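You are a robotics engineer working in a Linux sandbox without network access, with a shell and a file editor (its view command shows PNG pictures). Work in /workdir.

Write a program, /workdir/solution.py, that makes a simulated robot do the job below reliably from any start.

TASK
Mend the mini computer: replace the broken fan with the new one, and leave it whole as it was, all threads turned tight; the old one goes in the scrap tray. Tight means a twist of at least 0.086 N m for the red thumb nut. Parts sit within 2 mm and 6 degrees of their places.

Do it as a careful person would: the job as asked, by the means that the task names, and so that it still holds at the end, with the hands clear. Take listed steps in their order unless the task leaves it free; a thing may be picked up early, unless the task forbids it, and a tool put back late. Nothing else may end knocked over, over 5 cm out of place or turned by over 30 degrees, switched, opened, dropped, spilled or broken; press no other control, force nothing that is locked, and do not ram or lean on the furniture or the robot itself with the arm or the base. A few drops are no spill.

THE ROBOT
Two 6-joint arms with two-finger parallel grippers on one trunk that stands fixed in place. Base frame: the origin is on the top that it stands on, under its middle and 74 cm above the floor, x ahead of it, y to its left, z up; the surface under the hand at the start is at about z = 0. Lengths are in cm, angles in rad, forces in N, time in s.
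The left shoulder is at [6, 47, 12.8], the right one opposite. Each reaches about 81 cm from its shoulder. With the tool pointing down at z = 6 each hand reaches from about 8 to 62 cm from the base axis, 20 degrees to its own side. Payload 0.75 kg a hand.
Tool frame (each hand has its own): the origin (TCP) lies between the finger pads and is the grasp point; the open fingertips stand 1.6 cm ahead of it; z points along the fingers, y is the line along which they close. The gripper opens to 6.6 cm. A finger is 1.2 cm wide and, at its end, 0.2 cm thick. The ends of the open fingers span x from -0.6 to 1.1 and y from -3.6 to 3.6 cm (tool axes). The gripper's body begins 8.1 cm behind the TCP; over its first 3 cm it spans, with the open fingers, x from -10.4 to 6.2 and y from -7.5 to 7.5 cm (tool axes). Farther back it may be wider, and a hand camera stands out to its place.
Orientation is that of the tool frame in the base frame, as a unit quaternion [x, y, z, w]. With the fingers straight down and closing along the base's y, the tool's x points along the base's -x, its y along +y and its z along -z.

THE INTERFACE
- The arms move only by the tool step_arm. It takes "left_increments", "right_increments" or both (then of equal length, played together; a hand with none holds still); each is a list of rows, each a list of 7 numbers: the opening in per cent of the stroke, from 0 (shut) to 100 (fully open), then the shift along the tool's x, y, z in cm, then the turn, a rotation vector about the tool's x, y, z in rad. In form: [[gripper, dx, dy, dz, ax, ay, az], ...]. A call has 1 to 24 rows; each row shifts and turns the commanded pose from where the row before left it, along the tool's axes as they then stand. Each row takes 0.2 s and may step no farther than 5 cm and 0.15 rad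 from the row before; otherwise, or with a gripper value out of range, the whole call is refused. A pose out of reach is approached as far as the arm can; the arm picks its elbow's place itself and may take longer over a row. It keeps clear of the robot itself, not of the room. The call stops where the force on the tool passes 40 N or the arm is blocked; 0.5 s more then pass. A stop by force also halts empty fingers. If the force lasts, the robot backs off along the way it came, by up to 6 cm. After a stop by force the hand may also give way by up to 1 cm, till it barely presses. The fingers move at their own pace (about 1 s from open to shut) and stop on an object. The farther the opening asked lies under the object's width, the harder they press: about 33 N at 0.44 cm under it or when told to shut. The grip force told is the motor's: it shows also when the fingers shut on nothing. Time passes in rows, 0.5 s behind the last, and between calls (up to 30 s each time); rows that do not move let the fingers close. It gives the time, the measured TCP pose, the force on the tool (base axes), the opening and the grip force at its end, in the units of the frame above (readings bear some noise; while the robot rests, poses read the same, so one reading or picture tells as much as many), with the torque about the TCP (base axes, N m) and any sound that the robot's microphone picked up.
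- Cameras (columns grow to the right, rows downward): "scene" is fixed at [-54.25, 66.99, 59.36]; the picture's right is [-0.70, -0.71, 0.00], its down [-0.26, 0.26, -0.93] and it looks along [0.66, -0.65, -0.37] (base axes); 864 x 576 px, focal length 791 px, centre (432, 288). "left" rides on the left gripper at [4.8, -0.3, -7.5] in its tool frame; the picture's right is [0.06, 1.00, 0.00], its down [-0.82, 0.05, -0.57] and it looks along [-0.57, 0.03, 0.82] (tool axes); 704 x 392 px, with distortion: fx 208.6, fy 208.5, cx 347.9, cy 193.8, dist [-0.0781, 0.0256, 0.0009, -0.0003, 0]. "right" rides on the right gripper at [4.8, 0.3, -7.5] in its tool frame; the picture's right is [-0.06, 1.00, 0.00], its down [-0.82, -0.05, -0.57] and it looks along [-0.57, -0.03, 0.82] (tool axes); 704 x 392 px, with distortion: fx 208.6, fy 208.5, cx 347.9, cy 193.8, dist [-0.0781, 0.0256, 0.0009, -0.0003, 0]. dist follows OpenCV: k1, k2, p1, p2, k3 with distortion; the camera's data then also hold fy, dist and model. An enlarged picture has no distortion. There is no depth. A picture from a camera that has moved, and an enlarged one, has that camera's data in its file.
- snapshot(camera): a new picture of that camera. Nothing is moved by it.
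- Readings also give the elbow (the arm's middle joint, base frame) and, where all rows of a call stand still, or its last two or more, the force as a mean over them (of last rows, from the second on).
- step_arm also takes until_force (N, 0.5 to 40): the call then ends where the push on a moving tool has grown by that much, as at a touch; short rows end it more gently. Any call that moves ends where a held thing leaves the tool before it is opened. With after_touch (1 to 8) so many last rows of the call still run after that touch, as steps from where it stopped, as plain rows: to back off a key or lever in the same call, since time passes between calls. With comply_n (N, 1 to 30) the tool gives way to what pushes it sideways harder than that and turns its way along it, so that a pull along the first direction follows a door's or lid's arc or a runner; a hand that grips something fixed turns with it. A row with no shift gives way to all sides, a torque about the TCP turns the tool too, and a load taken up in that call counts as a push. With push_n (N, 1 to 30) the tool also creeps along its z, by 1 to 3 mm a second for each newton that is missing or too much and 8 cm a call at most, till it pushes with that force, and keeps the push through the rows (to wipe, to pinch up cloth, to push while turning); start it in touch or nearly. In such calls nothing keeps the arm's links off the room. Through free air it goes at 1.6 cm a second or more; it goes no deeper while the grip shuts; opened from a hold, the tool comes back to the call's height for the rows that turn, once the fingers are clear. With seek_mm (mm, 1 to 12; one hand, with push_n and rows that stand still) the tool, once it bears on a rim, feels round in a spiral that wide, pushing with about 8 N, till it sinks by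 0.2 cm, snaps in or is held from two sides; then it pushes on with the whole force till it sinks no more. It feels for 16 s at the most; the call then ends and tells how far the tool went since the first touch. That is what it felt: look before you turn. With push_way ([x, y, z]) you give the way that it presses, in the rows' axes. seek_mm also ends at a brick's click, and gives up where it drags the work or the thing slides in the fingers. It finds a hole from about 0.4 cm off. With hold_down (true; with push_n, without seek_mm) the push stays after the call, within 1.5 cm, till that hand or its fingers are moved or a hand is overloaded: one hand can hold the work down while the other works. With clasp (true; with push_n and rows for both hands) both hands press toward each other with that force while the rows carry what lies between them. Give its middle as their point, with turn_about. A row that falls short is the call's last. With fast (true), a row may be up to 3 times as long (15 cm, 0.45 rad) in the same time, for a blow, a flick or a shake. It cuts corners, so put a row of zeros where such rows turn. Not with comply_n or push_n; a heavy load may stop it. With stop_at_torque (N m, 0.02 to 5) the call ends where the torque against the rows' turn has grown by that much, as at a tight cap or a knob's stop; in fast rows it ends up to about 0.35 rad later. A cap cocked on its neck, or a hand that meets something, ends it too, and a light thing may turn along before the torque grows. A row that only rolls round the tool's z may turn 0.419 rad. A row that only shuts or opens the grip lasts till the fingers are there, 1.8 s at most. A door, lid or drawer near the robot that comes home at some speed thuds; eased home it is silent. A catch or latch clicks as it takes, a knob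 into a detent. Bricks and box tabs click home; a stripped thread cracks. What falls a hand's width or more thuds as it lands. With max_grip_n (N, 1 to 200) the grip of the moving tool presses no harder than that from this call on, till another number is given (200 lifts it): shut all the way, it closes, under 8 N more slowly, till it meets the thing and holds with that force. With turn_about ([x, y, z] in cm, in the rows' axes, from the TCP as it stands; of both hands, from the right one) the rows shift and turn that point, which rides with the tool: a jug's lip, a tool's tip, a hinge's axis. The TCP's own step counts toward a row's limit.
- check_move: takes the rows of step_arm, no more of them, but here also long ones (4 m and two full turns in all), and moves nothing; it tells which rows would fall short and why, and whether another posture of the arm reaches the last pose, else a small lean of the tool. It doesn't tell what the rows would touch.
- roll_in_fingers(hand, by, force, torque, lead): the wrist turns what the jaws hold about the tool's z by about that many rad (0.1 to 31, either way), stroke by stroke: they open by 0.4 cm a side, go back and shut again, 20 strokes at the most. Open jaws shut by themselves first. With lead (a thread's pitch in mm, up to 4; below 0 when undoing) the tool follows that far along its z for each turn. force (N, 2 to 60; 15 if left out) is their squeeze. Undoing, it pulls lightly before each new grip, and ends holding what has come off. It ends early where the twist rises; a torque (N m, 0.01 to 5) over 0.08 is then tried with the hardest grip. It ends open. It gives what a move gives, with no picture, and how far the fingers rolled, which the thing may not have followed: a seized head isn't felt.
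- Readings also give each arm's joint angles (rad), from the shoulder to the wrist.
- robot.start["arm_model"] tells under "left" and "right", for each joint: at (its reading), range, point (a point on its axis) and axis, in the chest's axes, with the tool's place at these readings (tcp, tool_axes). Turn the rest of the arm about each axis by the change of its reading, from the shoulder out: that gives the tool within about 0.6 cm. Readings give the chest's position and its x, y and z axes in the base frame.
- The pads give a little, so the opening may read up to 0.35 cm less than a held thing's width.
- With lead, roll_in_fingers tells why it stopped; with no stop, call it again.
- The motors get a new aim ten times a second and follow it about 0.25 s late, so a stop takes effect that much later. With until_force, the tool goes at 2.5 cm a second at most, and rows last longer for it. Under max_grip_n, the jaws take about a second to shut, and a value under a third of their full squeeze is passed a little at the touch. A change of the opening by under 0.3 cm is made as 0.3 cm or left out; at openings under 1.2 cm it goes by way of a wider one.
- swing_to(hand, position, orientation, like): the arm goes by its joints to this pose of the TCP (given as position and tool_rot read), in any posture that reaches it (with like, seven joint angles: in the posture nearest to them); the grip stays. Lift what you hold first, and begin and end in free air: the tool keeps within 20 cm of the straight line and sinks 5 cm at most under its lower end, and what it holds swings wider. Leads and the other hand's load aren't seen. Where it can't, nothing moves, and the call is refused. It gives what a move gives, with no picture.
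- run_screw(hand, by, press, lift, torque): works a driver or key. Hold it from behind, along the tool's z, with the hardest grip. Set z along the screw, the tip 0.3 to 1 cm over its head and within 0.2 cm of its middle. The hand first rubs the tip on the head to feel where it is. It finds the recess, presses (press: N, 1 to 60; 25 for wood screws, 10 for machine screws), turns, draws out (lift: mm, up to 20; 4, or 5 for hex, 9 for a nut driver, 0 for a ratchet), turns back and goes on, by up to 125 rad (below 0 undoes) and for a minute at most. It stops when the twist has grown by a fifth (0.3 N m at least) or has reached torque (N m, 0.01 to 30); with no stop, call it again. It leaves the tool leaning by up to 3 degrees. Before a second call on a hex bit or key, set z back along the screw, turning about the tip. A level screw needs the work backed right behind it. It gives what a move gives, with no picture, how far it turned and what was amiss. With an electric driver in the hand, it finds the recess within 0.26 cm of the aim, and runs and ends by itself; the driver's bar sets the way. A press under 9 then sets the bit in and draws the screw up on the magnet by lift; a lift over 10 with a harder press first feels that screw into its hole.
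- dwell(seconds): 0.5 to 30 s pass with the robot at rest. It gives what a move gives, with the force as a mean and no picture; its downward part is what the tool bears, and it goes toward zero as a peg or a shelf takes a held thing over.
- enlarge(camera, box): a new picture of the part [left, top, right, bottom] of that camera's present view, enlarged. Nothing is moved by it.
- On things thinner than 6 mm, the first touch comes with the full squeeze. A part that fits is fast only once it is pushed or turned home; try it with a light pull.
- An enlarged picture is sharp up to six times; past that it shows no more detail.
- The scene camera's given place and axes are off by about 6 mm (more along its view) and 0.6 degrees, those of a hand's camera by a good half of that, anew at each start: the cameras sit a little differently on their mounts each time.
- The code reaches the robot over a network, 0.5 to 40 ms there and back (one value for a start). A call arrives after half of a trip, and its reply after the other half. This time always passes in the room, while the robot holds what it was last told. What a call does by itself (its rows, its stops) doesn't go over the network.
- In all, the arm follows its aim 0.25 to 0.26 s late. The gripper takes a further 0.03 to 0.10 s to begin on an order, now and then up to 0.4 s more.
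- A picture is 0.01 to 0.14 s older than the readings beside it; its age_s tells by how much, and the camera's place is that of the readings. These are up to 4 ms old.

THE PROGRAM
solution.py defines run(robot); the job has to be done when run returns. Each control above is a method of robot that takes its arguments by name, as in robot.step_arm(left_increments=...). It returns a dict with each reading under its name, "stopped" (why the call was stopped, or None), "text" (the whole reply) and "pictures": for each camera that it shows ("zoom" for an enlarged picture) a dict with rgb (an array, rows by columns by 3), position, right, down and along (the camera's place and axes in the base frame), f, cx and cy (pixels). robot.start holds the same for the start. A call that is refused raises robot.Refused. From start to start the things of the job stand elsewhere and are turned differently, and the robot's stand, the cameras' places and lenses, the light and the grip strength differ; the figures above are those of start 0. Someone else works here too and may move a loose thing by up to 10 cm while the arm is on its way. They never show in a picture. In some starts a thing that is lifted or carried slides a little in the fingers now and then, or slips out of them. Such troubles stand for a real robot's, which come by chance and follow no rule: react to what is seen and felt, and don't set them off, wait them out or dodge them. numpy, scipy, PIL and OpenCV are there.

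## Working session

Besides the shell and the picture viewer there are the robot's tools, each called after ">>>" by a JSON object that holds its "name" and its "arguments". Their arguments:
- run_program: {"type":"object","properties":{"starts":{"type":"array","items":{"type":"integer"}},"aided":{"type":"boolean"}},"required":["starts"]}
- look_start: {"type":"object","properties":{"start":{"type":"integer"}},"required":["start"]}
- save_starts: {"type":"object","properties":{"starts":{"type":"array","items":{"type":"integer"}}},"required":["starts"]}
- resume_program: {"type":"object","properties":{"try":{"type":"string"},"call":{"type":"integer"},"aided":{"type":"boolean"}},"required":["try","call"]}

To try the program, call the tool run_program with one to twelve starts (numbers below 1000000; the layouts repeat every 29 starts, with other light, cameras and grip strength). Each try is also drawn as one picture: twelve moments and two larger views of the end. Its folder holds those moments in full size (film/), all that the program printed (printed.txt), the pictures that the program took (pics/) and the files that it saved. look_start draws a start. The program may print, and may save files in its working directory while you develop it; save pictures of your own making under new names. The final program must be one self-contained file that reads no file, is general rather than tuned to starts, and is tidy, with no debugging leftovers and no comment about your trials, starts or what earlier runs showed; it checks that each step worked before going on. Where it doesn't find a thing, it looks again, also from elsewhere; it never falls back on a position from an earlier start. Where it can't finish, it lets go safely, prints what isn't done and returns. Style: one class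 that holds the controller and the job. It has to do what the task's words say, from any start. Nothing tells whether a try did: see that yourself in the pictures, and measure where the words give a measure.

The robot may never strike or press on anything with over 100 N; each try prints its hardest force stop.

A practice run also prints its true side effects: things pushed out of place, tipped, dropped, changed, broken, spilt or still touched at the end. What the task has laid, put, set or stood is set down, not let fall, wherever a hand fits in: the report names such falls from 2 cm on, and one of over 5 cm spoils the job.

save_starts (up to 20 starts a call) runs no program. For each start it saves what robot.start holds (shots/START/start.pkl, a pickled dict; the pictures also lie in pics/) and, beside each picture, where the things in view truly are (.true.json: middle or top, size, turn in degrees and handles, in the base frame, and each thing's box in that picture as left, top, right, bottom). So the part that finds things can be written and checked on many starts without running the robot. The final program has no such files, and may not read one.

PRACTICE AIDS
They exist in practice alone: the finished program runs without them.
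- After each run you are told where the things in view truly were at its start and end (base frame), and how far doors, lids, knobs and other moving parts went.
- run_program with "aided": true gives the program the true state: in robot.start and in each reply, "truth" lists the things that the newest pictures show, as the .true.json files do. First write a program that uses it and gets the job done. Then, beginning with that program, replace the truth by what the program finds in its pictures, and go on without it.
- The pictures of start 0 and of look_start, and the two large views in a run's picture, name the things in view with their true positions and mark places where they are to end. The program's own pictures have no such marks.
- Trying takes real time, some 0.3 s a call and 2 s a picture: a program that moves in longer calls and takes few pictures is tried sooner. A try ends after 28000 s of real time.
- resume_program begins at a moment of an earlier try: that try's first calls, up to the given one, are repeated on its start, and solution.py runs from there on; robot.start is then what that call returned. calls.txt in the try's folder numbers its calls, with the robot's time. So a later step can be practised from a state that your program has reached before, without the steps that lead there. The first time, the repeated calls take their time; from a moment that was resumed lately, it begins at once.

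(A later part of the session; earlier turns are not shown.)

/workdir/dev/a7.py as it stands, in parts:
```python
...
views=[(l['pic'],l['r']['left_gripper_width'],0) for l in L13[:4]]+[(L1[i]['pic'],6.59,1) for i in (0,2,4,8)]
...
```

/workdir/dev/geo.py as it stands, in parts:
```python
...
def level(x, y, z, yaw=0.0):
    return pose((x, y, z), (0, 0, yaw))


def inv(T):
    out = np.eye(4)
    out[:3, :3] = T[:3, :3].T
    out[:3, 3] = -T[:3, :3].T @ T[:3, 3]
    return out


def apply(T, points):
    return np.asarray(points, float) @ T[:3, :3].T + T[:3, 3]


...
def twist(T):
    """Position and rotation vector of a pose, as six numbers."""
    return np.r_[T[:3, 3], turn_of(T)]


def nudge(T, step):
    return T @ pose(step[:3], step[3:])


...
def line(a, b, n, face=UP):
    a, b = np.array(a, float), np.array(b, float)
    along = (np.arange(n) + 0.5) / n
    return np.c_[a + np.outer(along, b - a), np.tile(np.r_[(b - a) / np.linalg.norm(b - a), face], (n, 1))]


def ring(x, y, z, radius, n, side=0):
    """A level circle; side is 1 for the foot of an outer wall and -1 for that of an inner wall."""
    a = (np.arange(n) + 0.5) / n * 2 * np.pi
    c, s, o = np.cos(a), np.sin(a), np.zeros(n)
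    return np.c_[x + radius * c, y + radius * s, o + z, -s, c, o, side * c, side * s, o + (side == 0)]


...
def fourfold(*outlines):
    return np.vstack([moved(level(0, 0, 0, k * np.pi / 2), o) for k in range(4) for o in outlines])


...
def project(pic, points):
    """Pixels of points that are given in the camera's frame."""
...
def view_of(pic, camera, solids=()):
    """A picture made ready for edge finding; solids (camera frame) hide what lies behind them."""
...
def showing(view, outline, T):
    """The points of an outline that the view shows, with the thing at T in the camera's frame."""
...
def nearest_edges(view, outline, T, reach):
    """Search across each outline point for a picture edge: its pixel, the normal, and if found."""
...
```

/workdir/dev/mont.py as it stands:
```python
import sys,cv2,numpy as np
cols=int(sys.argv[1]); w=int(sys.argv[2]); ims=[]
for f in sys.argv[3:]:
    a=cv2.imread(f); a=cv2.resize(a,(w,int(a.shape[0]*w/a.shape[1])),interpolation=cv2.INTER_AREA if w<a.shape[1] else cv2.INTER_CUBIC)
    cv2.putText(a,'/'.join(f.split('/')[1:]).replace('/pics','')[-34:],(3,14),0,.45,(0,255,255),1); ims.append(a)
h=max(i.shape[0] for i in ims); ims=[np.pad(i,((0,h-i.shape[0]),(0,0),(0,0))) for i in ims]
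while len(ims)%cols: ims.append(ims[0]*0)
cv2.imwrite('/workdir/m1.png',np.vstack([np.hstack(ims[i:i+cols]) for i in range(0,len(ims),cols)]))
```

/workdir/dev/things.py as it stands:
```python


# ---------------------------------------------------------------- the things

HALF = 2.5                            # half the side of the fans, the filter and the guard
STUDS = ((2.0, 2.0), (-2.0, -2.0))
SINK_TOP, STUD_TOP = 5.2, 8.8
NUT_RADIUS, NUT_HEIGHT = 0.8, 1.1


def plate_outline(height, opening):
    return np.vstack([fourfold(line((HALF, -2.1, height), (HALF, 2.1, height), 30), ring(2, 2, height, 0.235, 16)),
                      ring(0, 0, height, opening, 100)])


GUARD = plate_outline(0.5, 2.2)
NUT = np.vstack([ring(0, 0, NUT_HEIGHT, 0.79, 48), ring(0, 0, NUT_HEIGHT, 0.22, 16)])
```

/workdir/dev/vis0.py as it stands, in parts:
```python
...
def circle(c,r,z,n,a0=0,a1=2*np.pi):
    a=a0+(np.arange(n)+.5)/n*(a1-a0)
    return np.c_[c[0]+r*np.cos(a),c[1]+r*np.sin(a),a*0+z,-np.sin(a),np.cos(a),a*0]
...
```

```bash
cd /workdir; cat dev/ctl.py dev/harness.py dev/mk.py dev/x1.py
```

```text
MOUNTS = {'left': pose((4.8, -0.29, -7.43), np.radians((-28.07, -26.42, 83.60))),
          'right': pose((4.8, 0.29, -7.43), np.radians((-26.90, -28.50, 90.23)))}
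DITHER = np.array([0.016, 0.026, -0.021, 0.031, 0.023, 0.039])     # beyond each joint's friction


class Mender:
    def __init__(self, robot):
        self.robot = robot
        self.now = robot.start
        self.arms = {}
        for hand in ('left', 'right'):
            model, chest = robot.start['arm_model'][hand], np.array(robot.start['chest position'])
            axes = np.array(model['axis'])[JOINTS]
            arm = self.arms[hand] = SimpleNamespace(
                hand=hand, zero=np.array(model['at'])[JOINTS], points=np.array(model['point'])[JOINTS] + chest,
                axes=axes / np.linalg.norm(axes, axis=1, keepdims=True), limits=np.array(model['range'])[JOINTS],
                tool=pose(model['tcp'] + chest, Rotation.from_matrix(np.transpose(model['tool_axes'])).as_rotvec()),
                offset=np.zeros(6), mount=MOUNTS[hand], grip=100.0, sightings=[])
            arm.aim = self.joints(arm)
        self.left, self.right = self.arms['left'], self.arms['right']

    # ------------------------------------------------------------ readings
    def joints(self, arm):
        """Joint angles as read, taken from the pose reading, which is the finer one."""
        rough = np.array(self.now[arm.hand + '_joint angles'])[JOINTS]
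        read = pose(self.now[arm.hand + '_position'], Rotation.from_quat(self.now[arm.hand + '_tool_rot']).as_rotvec())
        fine = inverse(arm, read, rough)
        return rough if fine is None else fine

    def tool(self, arm):
        return forward(arm, self.joints(arm) + arm.offset)[0]

    def width(self, arm):
        return self.now[arm.hand + '_gripper_width']

    def force(self, arm):
        return np.array(self.now[arm.hand + '_ft_force'])

    # ------------------------------------------------------------ motion
    def play(self, arm, path, **options):
        """Lead the aim through joint angles, one row each.  Tells whether all rows ran."""
        for first in range(0, len(path), 24):
            rows, last = [], forward(arm, arm.aim)[0]
            for q in path[first:first + 24]:
                here = forward(arm, q)[0]
                rows.append([float(v) for v in (arm.grip, *twist(inv(last) @ here))])
                last, arm.aim = here, np.array(q)
            self.now = self.robot.step_arm(**{arm.hand + '_increments': rows}, **options)
            if self.now['stopped'] or 'out of reach' in self.now['text']:
                print('CUT', self.now['stopped'], [l for l in self.now['text'].split('\n') if 'out of reach' in l])
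                arm.aim = self.joints(arm)
                return False
        return True

    def route(self, arm, goal, stride):
        """Joint path from the aim along a straight line to a true tool pose."""
        start = forward(arm, arm.aim + arm.offset)[0]
        shift, turn = goal[:3, 3] - start[:3, 3], turn_of(inv(start) @ goal)
        knots = [arm.aim + arm.offset]
        n = int(max(np.linalg.norm(shift) / 2, np.linalg.norm(turn) / 0.3)) + 1
        for s in np.arange(1, n + 1) / n:
            q = inverse(arm, pose(shift * s) @ start @ pose(turn=turn * s), knots[-1])
            if q is None:
                raise RuntimeError('a place is out of reach')
            knots.append(q)
        knots = np.array(knots) - arm.offset
        unwind = wrap(knots[-1, 5]) - knots[-1, 5]
        knots[:, 5] += np.linspace(0, unwind, n + 1)
        rows = int(max(np.linalg.norm(shift) / stride, np.linalg.norm(turn + (0, 0, unwind)) / 0.13)) + 1
        at = np.arange(1, rows + 1) / rows * n
        return list(np.transpose([np.interp(at, np.arange(n + 1), k) for k in knots.T]))

    def move(self, arm, goal, stride=2.5, rest=1, **options):
        path = self.route(arm, goal, stride)
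        return self.play(arm, path + path[-1:] * rest, **options)

    def shake(self, arm, goal, size=1.0, rows=23):
        """Go to a true pose under a dying dither, which leaves no joint held off by its friction."""
        end = inverse(arm, goal, arm.aim + arm.offset) - arm.offset
        start = arm.aim
        return self.play(arm, [start + (end - start) * min(1, (k + 1) / 6) + DITHER * size * (-1) ** k * (1 - k / (rows - 1))
                               for k in range(rows)] + [end])

    def settle(self, arm, goal, within=0.05, tries=6):
        for n in range(tries):
            self.shake(arm, goal)
            miss = twist(inv(goal) @ self.tool(arm))
            arm.aim = arm.aim + (self.joints(arm) - arm.aim) / (n + 1)
            print('  settle', n, (miss * [10, 10, 10, 57, 57, 57]).round(2))
            if np.linalg.norm(miss * (1, 1, 0.7, 3, 3, 3)) < within:
                break

    def jaws(self, arm, width, **options):
        arm.grip = float(np.clip(width / 6.6 * 100, 0, 100))
        self.play(arm, [arm.aim], **options)

    # ------------------------------------------------------------ seeing
    def look(self, arm, points=None):
        """A picture of the hand camera, enlarged around the given points if there are any."""
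        camera = self.tool(arm) @ arm.mount
        if points is None:
            pic = self.robot.snapshot(camera=arm.hand)['pictures'][arm.hand]
            arm.lens = {k: v for k, v in pic.items() if k != 'rgb'}
            arm.size = np.array(pic['rgb'].shape[1::-1])
        else:
            u = project(arm.lens, apply(inv(camera), points))
            low, high = np.clip(u.min(0), 0, arm.size - 40), np.clip(u.max(0), 40, arm.size)
            half = arm.size * np.clip(((high - low) / arm.size).max(), 0.19, 1.0) / 2
            middle = np.clip((low + high) / 2, half, arm.size - half)
            pic = self.robot.enlarge(camera=arm.hand, box=[int(v) for v in (*(middle - half), *(middle + half))])
            pic = pic['pictures']['zoom']
        view = view_of(pic, camera, [apply(inv(arm.mount), s) for s in finger_solids(self.width(arm))])
        view.joints = self.joints(arm)
        return view

    def find_mount(self, arm):
        """Measure from the open fingers where the camera sits on the hand."""
        outline = finger_outline(self.width(arm))
        T = inv(MOUNTS[arm.hand])
        for points, reaches in ((None, (12, 10, 8, 6, 4, 3, 2, 2)), (apply(self.tool(arm), block(1.5, 3.9, 0, 2.2)), (6, 4, 3, 2, 2))):
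            view = view_of(self.look(arm, points).pic, None)
            T, share = fit(view, outline, T, (0.4, 0.4, 0.4, 0.003, 0.003, 0.006), reaches)
            arm.mount = inv(T)
        print('mount', arm.hand, arm.mount[:3, 3].round(2), np.degrees(turn_of(T @ MOUNTS[arm.hand])).round(2), share)

    def calibrate(self, arm):
        """Fit the joints' offsets to the sightings of things that lay level at known heights."""
        names = sorted({s.name for s in arm.sightings})
        def places(offset):
            return [forward(arm, s.joints + offset)[0] @ s.in_tool for s in arm.sightings]
        def misses(offset):
            seen, out = places(offset), [offset / 0.07]
            for name in names:
                group = [(T, s) for T, s in zip(seen, arm.sightings) if s.name == name]
                xy = np.mean([T[:2, 3] for T, _ in group], 0)
                yaws = wrap(np.array([yaw_of(T) - yaw_of(group[0][0]) for T, _ in group]), np.pi / 2)
                for (T, s), yaw in zip(group, yaws - yaws.mean()):
                    out += [(T[:2, 3] - xy) / 0.04, [(T[2, 3] - s.height - lift) / 0.05, yaw / 0.004], T[:2, 2] / 0.005]
            q = arm.sightings[0].joints
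            return np.concatenate(out + [(forward(arm, q + offset)[0] - forward(arm, q)[0])[:3, 3] / 0.7])
        lift = 0
        result = least_squares(misses, arm.offset, loss='soft_l1')
        arm.offset = result.x
        print('calib', np.degrees(arm.offset).round(2), np.abs(result.fun[6:-3]).reshape(-1, 6).mean(0).round(2))
import pickle,base64,zlib,traceback
np.set_printoptions(precision=3,suppress=True,linewidth=200)
class Counter:
    def __init__(s,robot,n): s.r=robot; s.n=n; s.start=robot.start; s.Refused=robot.Refused; s.truth=robot.start.get('truth')
    def __getattr__(s,name):
        f=getattr(s.r,name)
        def g(**k):
            s.n+=1; r=f(**k)
            if 'truth' in r: s.truth=r['truth']
            return r
        return g
CK={}; VIEWS=[]
def ck(m,name):
    d={k:v for k,v in vars(m).items() if k!='robot' and not callable(v)}
    d['now']={k:v for k,v in d['now'].items() if k!='pictures'}
    CK[name]=(m.robot.n,pickle.dumps(d)); print('CK',name,m.robot.n,'t',m.now['t'])
def keep(view,tag,**k):
    VIEWS.append(dict(tag=tag,pic={a:b for a,b in view.pic.items() if a!='rgb'},png=cv2.imencode('.png',view.rgb)[1],camera=view.camera,free=cv2.imencode('.png',view.free)[1],**k))
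def overlay(view,items,name):
    im=cv2.resize(view.rgb[...,::-1].copy(),None,fx=2,fy=2,interpolation=cv2.INTER_CUBIC)
    for o,T in items:
        for u in project(view.pic,apply(T,showing(view,o,T)[:,:3])): cv2.circle(im,tuple(np.round((u*2+.5)*16).astype(int)),14,(0,255,0),-1,cv2.LINE_AA,4)
    cs,_=cv2.findContours(cv2.resize(view.free,None,fx=2,fy=2),cv2.RETR_LIST,cv2.CHAIN_APPROX_SIMPLE); cv2.drawContours(im,cs,-1,(255,0,255),1)
    cv2.imwrite(name+'.jpg',im)
def say(m,tag,hand='left'):
    print(tag,'|',' | '.join(l for l in m.now['text'].split('\n') if not l.startswith(('right_' if hand=='left' else 'left_','chest',hand+'_elbow',hand+' joints'))))
def truth(m,name): return [t for t in m.robot.truth if t['name']==name and 'centre' in t]
def run(robot):
    if STATE:
        m=Mender.__new__(Mender); m.__dict__.update(pickle.loads(zlib.decompress(base64.b64decode(STATE[1])))); m.robot=Counter(robot,STATE[0])
    else: m=Mender(Counter(robot,0))
    try: exp(m)
    except Exception: traceback.print_exc()
    pickle.dump(CK,open('ck.pkl','wb')); pickle.dump(VIEWS,open('views.pkl','wb'))
"""usage: mk.py exp.py [run_dir checkpoint]  -> solution.py with the dev harness"""
import sys,base64,zlib,pickle,os
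parts=['geo.py','things.py','ctl.py']+(['job.py'] if os.path.exists('/workdir/dev/job.py') else [])
src=''.join(open('/workdir/dev/'+p).read() for p in parts)
state=None
if len(sys.argv)>2:
    ck=pickle.load(open(f'/workdir/{sys.argv[2]}/ck.pkl','rb'))
    if len(sys.argv)==3: print({k:v[0] for k,v in ck.items()}); sys.exit()
    n,blob=ck[sys.argv[3]]; state=(n,base64.b64encode(zlib.compress(blob)).decode()); print('resume at call',n)
src+=f'\nSTATE={state!r}\n'+open('/workdir/dev/harness.py').read()+open('/workdir/dev/'+sys.argv[1]).read()
open('/workdir/solution.py','w').write(src)
STACK=np.vstack([moved(level(0,0,7.3),GUARD)]+[moved(level(x,y,7.8),NUT) for x,y in STUDS])
def see_stack(m,arm,guess,reach,yaws,tag):
    view=m.look(arm,apply(guess,block(3+reach,3+reach,6,9)))
    W=matches(view,STACK,7.8,guess,reach,yaws)[0]
    T=inv(view.camera)@W[0]
    G=moved(level(0,0,7.3),GUARD)
    hid=lambda T:hiding(view,[apply(T,drum(x,y,.8,7.8,8.9)) for x,y in STUDS])
    C=level(0,0,7.8)
    T,s=fit(hid(T),moved(inv(C),G),T@C,(.5,.5,.7,.06,.06,.1),(8,6,4,3)); T=T@inv(C)
    T,s=fit(hid(T),moved(inv(C),G),T@C,(.5,.5,.7,.06,.06,.1),(3,2,2)); T=T@inv(C)
    overlay(hid(T),[(G,T)],tag); keep(view,tag,T=T)
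    arm.sightings.append(SimpleNamespace(name='pc',joints=view.joints,in_tool=arm.mount@T@C,height=7.8))
    m.calibrate(arm)
    P=m.tool(arm)@arm.mount@T
    print(tag,round(W[1],2),round(s,2),(P@C)[:3,3],np.degrees([yaw_of(P),tilt_of(P)]))
    return P
def exp(m):
    L,R=m.left,m.right
    t=truth(m,'mini computer')[0]; P=level(*t['centre'][:2],0,np.radians(t['yaw']))
    m.move(R,level(28,-40,28)@DOWN)
    m.move(L,level(*P[:2,3],22)@DOWN,rest=3)
    m.find_mount(L)
    P=see_stack(m,L,P,3.5,np.radians(np.arange(-9,10,3)),'v0')
    for i,(x,y,z,a) in enumerate([(0,0,15,0),(2,4,16,-.8),(2,-4,16,.8),(0,0,12,0)]):
        m.move(L,level(P[0,3]+x,P[1,3]+y,z,a)@DOWN,rest=3)
        P=see_stack(m,L,P,1.5,np.radians(np.arange(-6,7,3)),f'v{i+1}')
    ck(m,'cal')
    # nut whose outward direction is closest to +x
    x,y=max(STUDS,key=lambda s:(P[:2,:2]@s)[0]); a=np.arctan2(y,x)
    G=lambda z:P@level(x,y,z,a)@DOWN
    m.jaws(L,2.8)
    m.move(L,G(11.5)); m.settle(L,G(11.5))
    P=see_stack(m,L,P,.5,[0.],'n0')
    m.settle(L,G(9.7))
    P=see_stack(m,L,P,.5,[0.],'n1'); print(twist(inv(G(9.7))@m.tool(L)))
    m.P,m.stud=P,(x,y,a)
    ck(m,'atnut')
    m.jaws(L,0,max_grip_n=15); say(m,'shut'); print(twist(inv(G(9.7))@m.tool(L)))
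    P=see_stack(m,L,P,.5,[0.],'n2')
    m.now=m.robot.roll_in_fingers(hand='left',by=-6.28,lead=-0.7,force=20); say(m,'roll'); L.aim=m.joints(L)
    print(twist(inv(G(9.7))@m.tool(L)))
    keep(m.look(L,apply(P,block(3,3,6,9))),'after'); print(truth(m,'red thumb nut'))
```

View /workdir/start0/pics/000_scene.png

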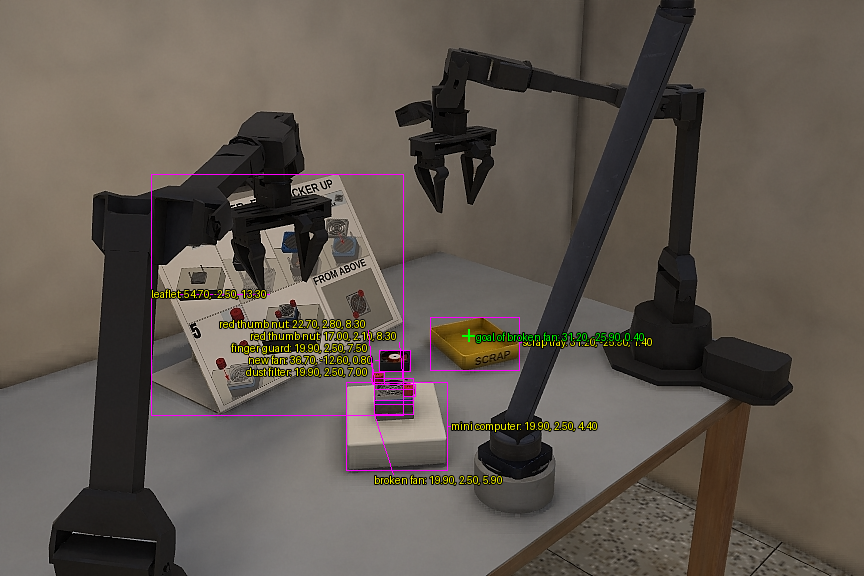

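```bash
cd /workdir; ls runs/009_start13 runs/009_start13/pics shots/3 shots/3/pics; cat runs/009_start13/printed.txt | cut -c1-700; cat shots/3/pics/*left.true.json | head -c 3000
```

```text
runs/009_start13:
calls.txt
ck.pkl
film
film.png
n0.jpg
n1.jpg
n2.jpg
pics
printed.txt
solution.py
v0.jpg
v1.jpg
v2.jpg
v3.jpg
v4.jpg
views.pkl

runs/009_start13/pics:
000_left.json
000_left.png
000_right.json
000_right.png
000_scene.json
000_scene.png
004_left.json
004_left.png
005_zoom.json
005_zoom.png
006_zoom.json
006_zoom.png
008_zoom.json
008_zoom.png
010_zoom.json
010_zoom.png
013_zoom.json
013_zoom.png
015_zoom.json
015_zoom.png
029_zoom.json
029_zoom.png
042_zoom.json
042_zoom.png
044_zoom.json
044_zoom.png
047_zoom.json
047_zoom.png

shots/3:
pics
start.pkl

shots/3/pics:
000_left.json
000_left.png
000_left.true.json
000_right.json
000_right.png
000_right.true.json
000_scene.json
000_scene.png
000_scene.true.json
mount left [ 5.12 -0.19 -8.  ] [ 0.05 -0.24  0.06] 1.0
calib [ 0.84  0.84 -0.44 -1.86  1.16 -0.03] [0.   0.   0.02 0.   0.01 0.06]
v0 0.64 0.67 [21.21  10.616  7.801] [-106.395    0.017]
calib [ 0.42 -3.35  5.16 -2.13 -1.4  -1.17] [2.45 1.63 1.57 0.34 1.14 1.69]
v1 0.52 0.66 [21.313 11.982  7.679] [-107.38     0.028]
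calib [ 0.9  -0.33  0.96 -2.03 -1.44  0.07] [2.33 1.64 0.76 0.62 5.03 4.16]
v2 0.56 0.9 [21.66   9.69   7.743] [-106.219    2.918]
calib [ 1.66  0.23  0.27 -4.   -2.32  2.39] [0.93 0.72 0.85 0.9  6.83 3.69]
v3 0.63 0.81 [22.549  9.134  7.827] [-104.895    1.251]
calib [ 1.8   0.2   0.33 -4.4  -2.53  2.75] [0.62 0.61 0.76 0.9  6.14 3.01]
v4 0.65 0.83 [22.593  9.091  7.814] [-105.094    0.962]
CK cal 13 t 17.1
  settle 0 [ 0.76  0.27  2.73 -0.45  0.76 -0.  ]
  settle 1 [ 0.67 -0.55  1.91 -0.15  0.09  0.03]
  settle 2 [-1.72  1.82 -0.43  0.13 -0.29 -0.09]
  settle 3 [-2.2   1.87  0.26  0.18 -0.44 -0.08]
  settle 4 [ 0.22 -0.37  0.22 -0.06  0.04  0.01]
calib [ 1.89  0.25  0.27 -4.51 -2.65  2.72] [0.63 0.42 0.63 0.79 5.33 2.98]
n0 0.67 0.76 [22.627  9.027  7.799] [-105.173    0.86 ]
  settle 0 [-1.73 -0.44 -0.83 -0.01 -0.06  0.01]
  settle 1 [1.14 0.72 1.76 0.09 0.16 0.05]
  settle 2 [-0.13 -0.19 -1.46 -0.01 -0.32  0.03]
  settle 3 [ 1.32  0.95  0.91 -0.04  0.09 -0.31]
  settle 4 [ 0.26 -1.    1.34  0.16 -0.01 -0.06]
  settle 5 [ 0.71 -1.19  1.56  0.11  0.13 -0.21]
calib [ 1.97  0.31  0.18 -4.58 -2.77  2.67] [0.69 0.36 0.59 0.73 4.6  3.02]
n1 0.61 0.78 [22.652  8.904  7.811] [-105.384    0.744]
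[ 0.109 -0.114  0.178  0.004  0.002 -0.005]
CK atnut 28 t 79.4
shut | t: 81.0 | left_position: [23.59, 7.28, 9.92] | left_tool_rot: [0.496, 0.867, -0.017, -0.045] | left_ft_force: [-0.5, -0.1, 0.5] | left_mean force: [-0.16, 0.44, -0.61] | left_wrist_torque: [0.09, -0.11, 0.01] | left_gripper_width: 1.5 | left_finger_force: 12.3 | left_joint angles: [1.117, 0.353, 0.0, 1.527, 0.082, 1.319, 0.054]
[ 0.168 -0.018  0.175  0.001  0.003 -0.005]
calib [ 2.04  0.32  0.16 -4.6  -2.86  2.57] [0.68 0.31 0.54 0.67 4.16 3.22]
n2 0.61 0.81 [22.618  8.861  7.803] [-105.553    1.18 ]
roll | t: 159.6 | left_position: [23.74, 7.03, 9.76] | left_tool_rot: [0.824, -0.564, -0.038, 0.03] | left_ft_force: [-0.9, 0.9, -0.3] | left_mean force: [-0.73, 1.24, -0.39] | left_wrist_torque: [0.0, 0.07, 0.0] | left_gripper_width: 6.6 | left_finger_force: 0.1 | left_joint angles: [1.112, 0.351, 0.0, 1.534, 0.093, 1.295, 3.026] | fingers rolled: -3.91 | strokes: 5
[-0.117 -0.013  0.3    0.036  0.018 -2.984]
[{'name': 'red thumb nut', 'centre': [20.6, 11.3, 8.3], 'size': [1.6, 1.6, 1.1], 'yaw': -104.0, 'tilt': 0, 'foot_top_z': [7.8, 8.9]}, {'name': 'red thumb nut', 'centre': [23.4, 6.4, 8.4], 'size': [1.6, 1.6, 1.1], 'yaw': 103.0, 'tilt': 0, 'foot_top_z': [7.8, 8.9]}]
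{"time_s": 0.0, "things": [{"name": "mini computer", "centre": [20.2, 8.7, 4.4], "size": [16.0, 13.0, 8.8], "yaw": -21.0, "tilt": 0, "foot_top_z": [0.0, 8.8], "box": [83, -59, 276, 35]}, {"name": "new fan", "centre": [15.9, -4.9, 0.8], "size": [5.0, 5.0, 1.5], "yaw": 10.0, "tilt": 0, "foot_top_z": [0.0, 1.5]}, {"name": "dust filter", "centre": [20.2, 8.7, 7.0], "size": [5.0, 5.0, 0.6], "yaw": -21.0, "tilt": 0, "foot_top_z": [6.7, 7.3]}, {"name": "finger guard", "centre": [20.2, 8.7, 7.5], "size": [5.0, 5.0, 0.5], "yaw": -21.0, "tilt": 0, "foot_top_z": [7.3, 7.8]}, {"name": "red thumb nut", "centre": [17.6, 7.6, 8.3], "size": [1.6, 1.6, 1.1], "yaw": -21.0, "tilt": 0, "foot_top_z": [7.8, 8.9]}, {"name": "red thumb nut", "centre": [22.8, 9.8, 8.3], "size": [1.6, 1.6, 1.1], "yaw": -21.0, "tilt": 0, "foot_top_z": [7.8, 8.9]}, {"name": "broken fan", "centre": [20.2, 8.7, 5.9], "size": [5.0, 5.0, 1.5], "yaw": -21.0, "tilt": 0, "foot_top_z": [5.2, 6.7]}, {"name": "scrap tray", "top": [37.8, -17.6, 0.4], "size": [10.0, 12.0], "yaw": -7.0}, {"name": "leaflet", "centre": [49.6, 15.5, 13.3], "size": [42.0, 19.3, 26.5], "yaw": -84.0, "tilt": 0, "foot_top_z": [0.0, 26.5], "box": [112, 118, 493, 409]}, {"name": "scrap tray", "centre": [37.8, -17.6, 1.4], "size": [11.0, 13.0, 2.8], "yaw": -7.0, "tilt": 0, "foot_top_z": [0.0, 2.8], "box": [-267, -43, 115, 148]}]}
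```

```bash
cd /workdir; python3 dev/mont.py 2 900 runs/009_start13/v0.jpg runs/009_start13/v1.jpg runs/009_start13/v4.jpg runs/009_start13/n2.jpg runs/009_start13/pics/004_left.png runs/009_start13/pics/047_zoom.png
```

```text
(no output)
```

View /workdir/m1.png

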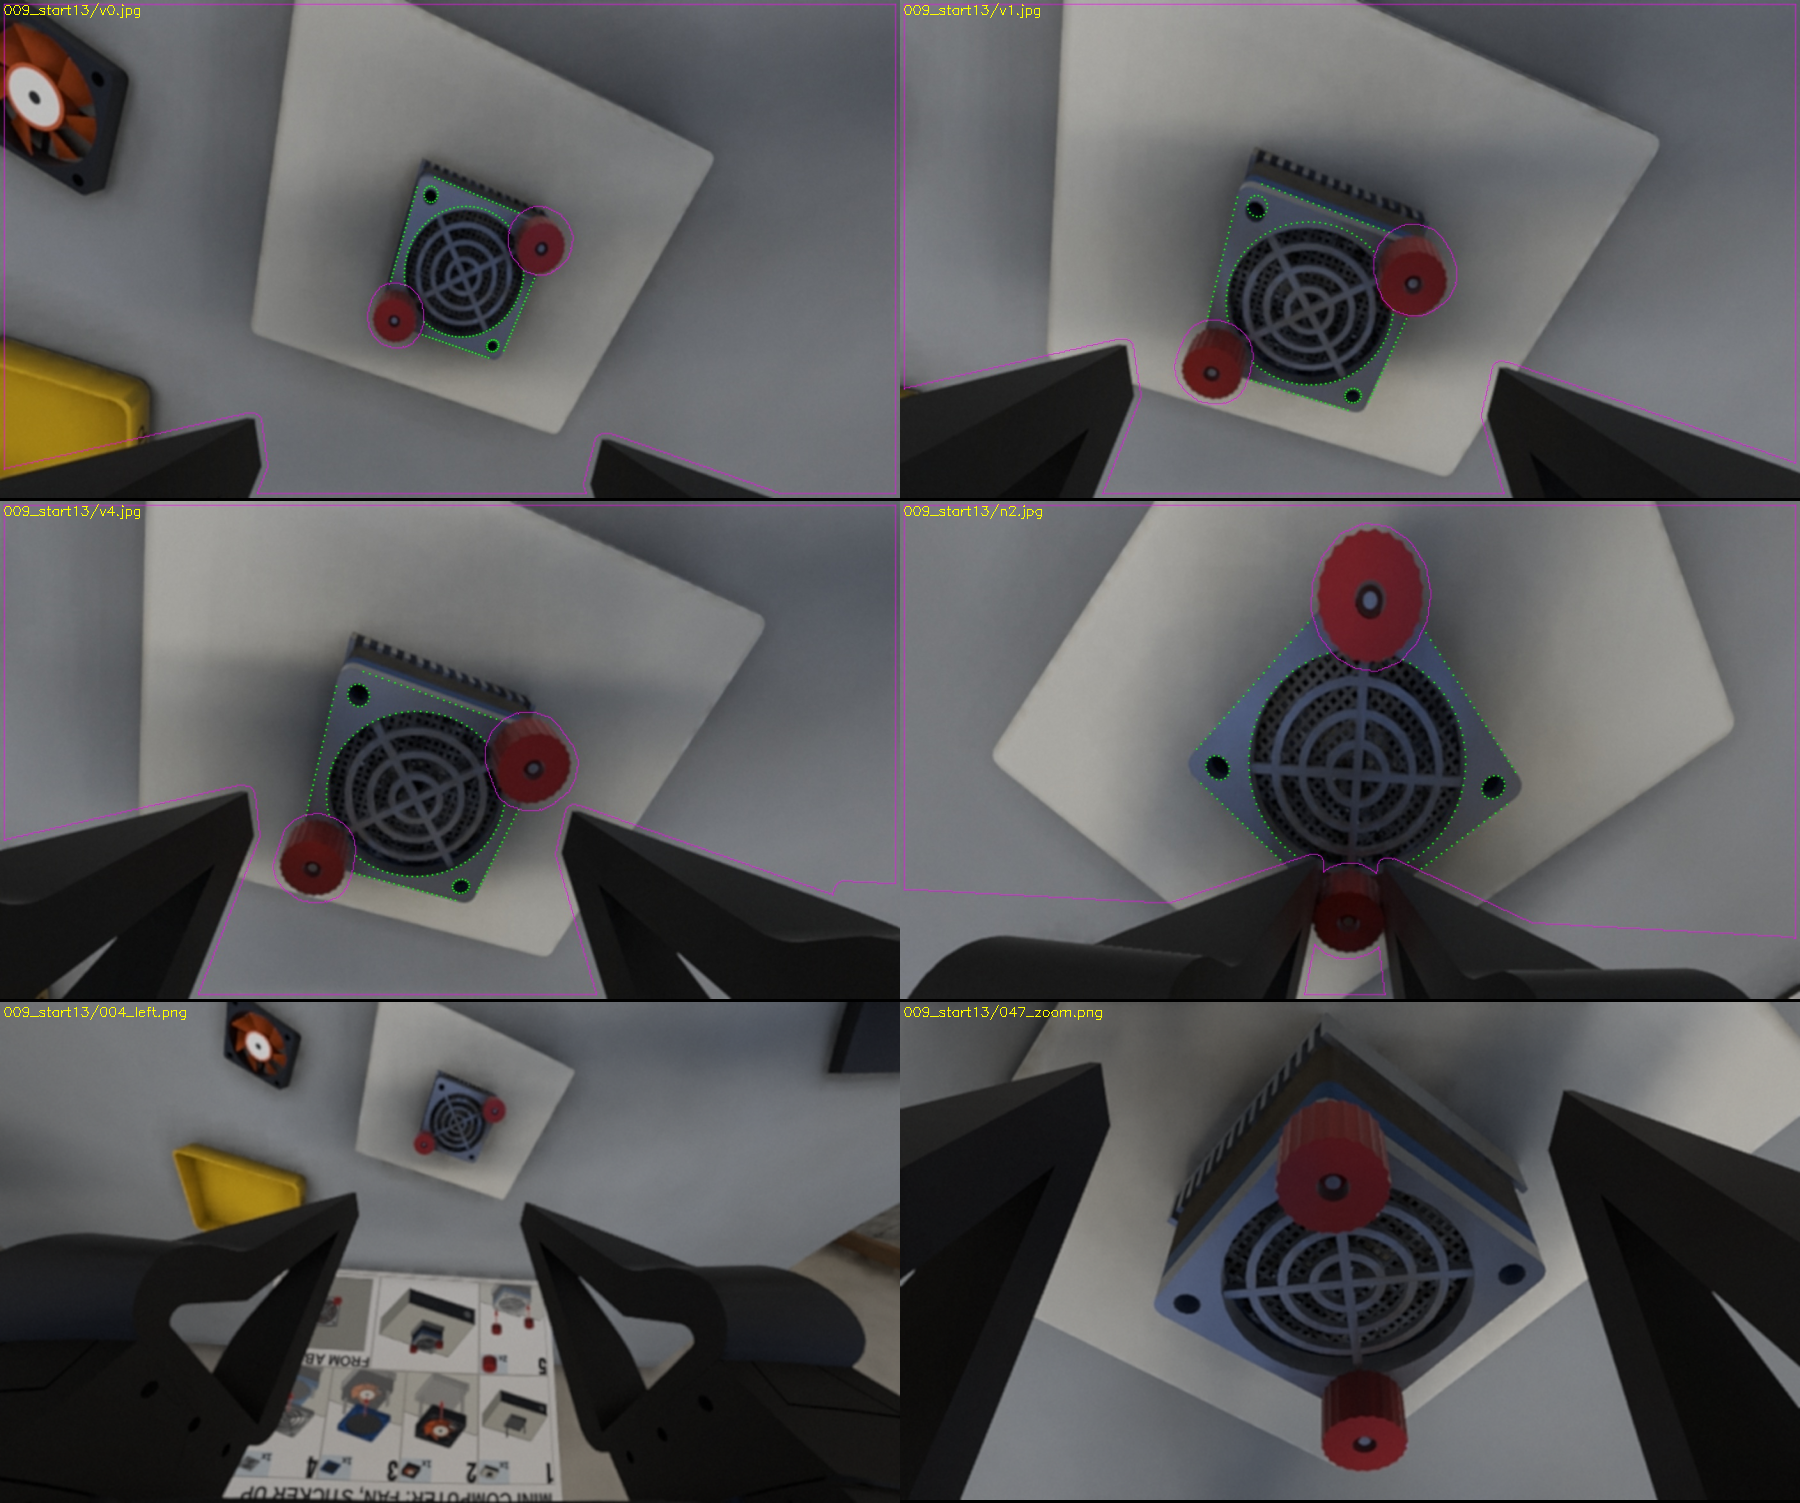

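```bash
cd /workdir; cat > dev/off.py <<'EOF'
# offline helpers
import pickle,sys,os
exec(open('/workdir/dev/geo.py').read()); exec(open('/workdir/dev/things.py').read())
np.set_printoptions(precision=3,suppress=True,linewidth=200)
def load(run):
    out={}
    for v in pickle.load(open(f'/workdir/runs/{run}/views.pkl','rb')):
        pic=dict(v['pic'],rgb=cv2.imdecode(v['png'],1))
        w=view_of(pic,v['camera']); w.free=cv2.imdecode(v['free'],0)
        for k in v:
            if k not in('pic','png','free','camera'): setattr(w,k,v[k])
        out[v['tag']]=w
    return out
def overlay(view,items,name=None,s=2):
    im=cv2.resize(view.rgb[...,::-1].copy(),None,fx=s,fy=s,interpolation=cv2.INTER_CUBIC)
    for o,T in items:
        for u in project(view.pic,apply(T,showing(view,o,T)[:,:3])): cv2.circle(im,tuple(np.round((u*s+(s-1)/2)*16).astype(int)),14,(0,255,0),-1,cv2.LINE_AA,4)
    if name: cv2.imwrite(name,im)
    return im
def rect(view,T,z,half,cell,c=(0,0)):
    g=np.arange(-half,half+cell/2,cell); x,y=np.meshgrid(g+c[0],-g+c[1])
    u=project(view.pic,apply(T,np.stack([x,y,0*x+z],-1))).astype(np.float32)
    return cv2.remap(view.rgb[...,::-1].copy(),u[...,0],u[...,1],cv2.INTER_CUBIC)
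def grid(ims,cols,name,w=None):
    if w: ims=[cv2.resize(i,(w,int(w*i.shape[0]/i.shape[1])),interpolation=cv2.INTER_AREA) for i in ims]
    H=max(i.shape[0] for i in ims); W=max(i.shape[1] for i in ims)
    out=np.zeros((H*((len(ims)+cols-1)//cols),W*cols,3),np.uint8)
    for k,i in enumerate(ims): out[k//cols*H:k//cols*H+i.shape[0],k%cols*W:k%cols*W+i.shape[1]]=i
    cv2.imwrite(name,out)
EOF
cat > dev/b1.py <<'EOF'
exec(open('/workdir/dev/off.py').read())
V=load('009_start13')
v=V['n2']; T=v.T
im=rect(v,T,7.8,2.8,0.005)
im=cv2.convertScaleAbs(im,alpha=1.8)
for r in (.53,.67,1.08,1.22,1.63,1.77,2.2):
    for a in np.arange(0,6.28,.15): cv2.circle(im,(int(560+r*np.cos(a)/.005),int(560+r*np.sin(a)/.005)),1,(0,255,0),-1)
cv2.imwrite('m1.png',im)
EOF
python3 dev/b1.py; cat dev/a7.py | head -30
```

```text
import sys,glob; sys.path.insert(0,'dev')
from a3 import *
np.set_printoptions(precision=3,suppress=True,linewidth=200)
NOM=hom(rot(np.radians([-28.07,-26.42,83.6])),[4.8,-.29,-7.46])
# mount of start 1 from rolling
D=pickle.load(open('runs/005_start1/log.pkl','rb')); K=Kin(D['start'],'left')
L1=[l for l in D['log'] if l['tag']=='pic']; W=hom(rz(np.radians(-45)),[22.3,14.4,0])
E=campose(L1[2]['pic'])@np.load('dev/T2.npy'); out=[]
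for l in L1[:14]:
    pic=l['pic']; C=campose(pic); T,e,ok,M=track(pic,inv(C)@E); E=C@T
    out.append((K.ik(*pose(l['r'],'left'),joints(l['r'],'left')),W@inv(T)))
def res(x):
    r=[]
    for q,C in out[2:]:
        p,R=K.fk(q+x[:6]); Tm=hom(np.eye(3),x[12:15])@hom(R,p)@hom(np.eye(3),x[6:9])@NOM@hom(rot(x[9:12]),[0,0,0])
        r+=[Tm[:3,3]-C[:3,3],rvec(Tm[:3,:3]@C[:3,:3].T)*15]
    return np.r_[np.concatenate(r),x[6:9]*.05,x[9:12]*3,x[12:]*.05,x[:6]*.2]
s=least_squares(res,np.zeros(15)); print(np.degrees(s.x[:6]),s.x[6:9],np.degrees(s.x[9:12]),s.x[12:15]); print(s.fun[:6*12].reshape(-1,6))
M1=hom(np.eye(3),s.x[6:9])@NOM@hom(rot(s.x[9:12]),[0,0,0])
L13=[l for l in pickle.load(open('runs/007_start13/log.pkl','rb'))['log'] if l['tag']=='own']
# finger: A near inner corner, B far inner corner, C near outer corner, direction of near outer edge, direction of far inner edge
def fmodel(x,w):
    xa,xb,dy,th=x[:4]; Ms=[]
    for s in (1,-1):
        y=w/2+dy; A=np.array([xa,s*y,1.6]);B=np.array([xb,s*y,1.6]);C=np.array([xa,s*(y+th),1.6])
        Ms+=[line(A+(B-A)*.1,A+(B-A)*.9,20),line(C+.08*np.array([x[4],s*x[5],-1]),C+.9*np.array([x[4],s*x[5],-1]),20),line(B+.1*np.array([x[6],s*x[7],-1]),B+2*np.array([x[6],s*x[7],-1]),20),line(A+(C-A)*.3,A+(C-A)*.7,3)]
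    return np.vstack(Ms)
x=np.array([.6,-.6,-.08,.15,.2,.4,-.3,.02])
pic=L13[0]['pic']
u=np.array([[612,197],[595,266],[73,165],[83,241]]); P=np.array([[.6,3.22,1.6],[-.6,3.22,1.6],[.6,-3.22,1.6],[-.6,-3.22,1.6]])
```

View /workdir/m1.png

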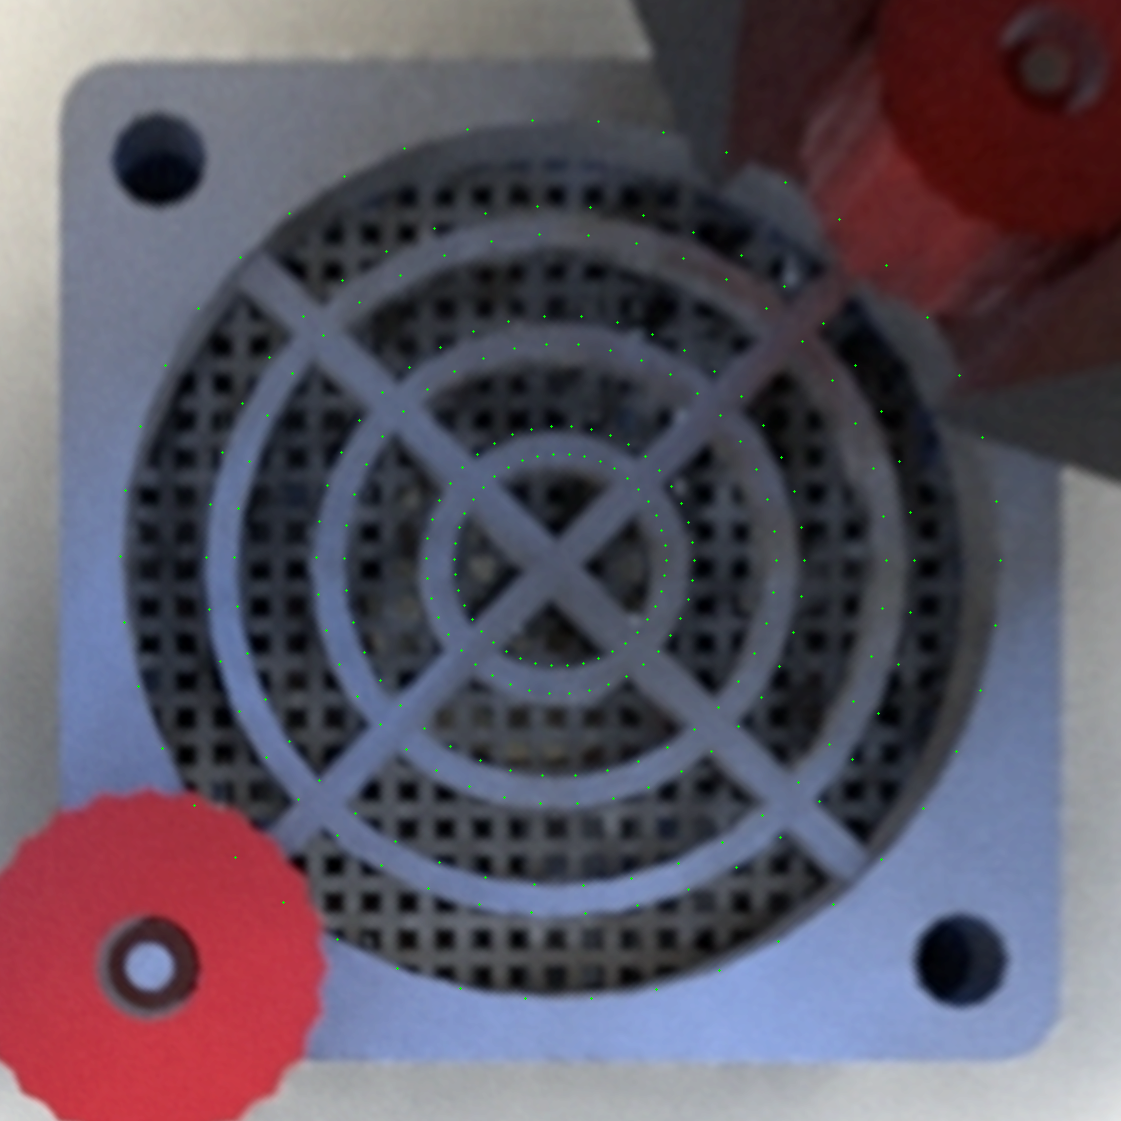

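```bash
cd /workdir; cat >> dev/off.py <<'EOF'
def shape_fit(model,theta,views,Ts,reaches=(4,3,2,2),sig=None,hide=None,fixT=False):
    """model(theta)->outline (fixed point count). joint fit of theta and poses"""
    theta=np.array(theta,float); t0=theta.copy(); n=len(theta); Ts=list(Ts)
    sig=np.full(n,.3) if sig is None else np.array(sig)
    for reach in reaches:
        o=model(theta); data=[]
        for v,T in zip(views,Ts):
            w=hide(v,T) if hide else v
            oo=np.c_[o[:,:9]]; s=showing(w,oo,T)
            idx=np.nonzero((oo[:,None,:6]==s[None,:,:6]).all(2).any(1))[0]
            e,nn,f=nearest_edges(w,o[idx],T,reach); data.append((idx[f],e[f],nn[f]))
        def res(x):
            o=model(x[:n]); out=[(x[:n]-t0)/sig*.3]
            for k,(v,T,(idx,e,nn)) in enumerate(zip(views,Ts,data)):
                Tk=T if fixT else nudge(T,x[n+6*k:n+6*k+6])
                out.append(((e-project(v.pic,apply(Tk,o[idx,:3])))*nn).sum(1))
            return np.concatenate(out)
        r=least_squares(res,np.r_[theta,np.zeros(0 if fixT else 6*len(Ts))],loss='cauchy',f_scale=.3*reach,x_scale='jac')
        theta=r.x[:n]
        if not fixT: Ts=[nudge(T,r.x[n+6*k:n+6*k+6]) for k,T in enumerate(Ts)]
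    print('theta',theta,'median px',np.median(np.abs(r.fun[n:])).round(2))
    return theta,Ts
EOF
cat > dev/b2.py <<'EOF'
exec(open('/workdir/dev/off.py').read())
V=load('009_start13')
vs=[V[k] for k in ('n0','n1','n2','v2','v3','v4')]
def model(t):
    z=7.8+t[0]
    o=[fourfold(line((2.5,-2.1,7.8),(2.5,2.1,7.8),30),ring(2,2,7.8,t[1],16)),ring(0,0,7.8,t[2],100)]
    for r in t[3:6]:
        for s in(-1,1): o.append(ring(0,0,z,r+s*t[6],int(40)))
    for x,y in STUDS: o+=[ring(x,y,t[7]+.1,t[8],40),ring(x,y,t[7]+.1,t[9],16)]
    return np.vstack(o)
def hide(v,T): return v
th,Ts=shape_fit(model,[-.15,.235,2.2,.58,1.14,1.68,.075,8.8,.79,.24],vs[:3]+vs[3:],[v.T for v in vs],(5,4,3,2,2))
grid([overlay(v,[(model(th),T)]) for v,T in zip(vs,Ts)],2,'m1.png',900)
pickle.dump(Ts,open('dev/Ts.pkl','wb'))
for v,T in zip(vs,Ts): print(twist(inv(v.T@level(0,0,7.8))@T@level(0,0,7.8)))
ims=[cv2.convertScaleAbs(rect(v,T,4,10,.025),alpha=1.3) for v,T in zip(vs,Ts)]
for im in ims: cv2.rectangle(im,(80,140),(720,660),(0,255,0),1)
grid(ims,3,'m2.png',640)
EOF
python3 dev/b2.py
```

```text
theta [-0.173  0.216  2.177  0.597  1.145  1.692  0.09   8.773  0.775  0.222] median px 0.22
[-0.001 -0.004  0.024  0.003  0.001 -0.   ]
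[-0.003 -0.004  0.02   0.002 -0.     0.001]
[-0.005 -0.006  0.018  0.008 -0.006  0.001]
[-0.031 -0.025  0.087 -0.     0.004  0.001]
[-0.    -0.005  0.015  0.01   0.005 -0.002]
[ 0.003  0.    -0.004  0.007  0.012  0.003]
```

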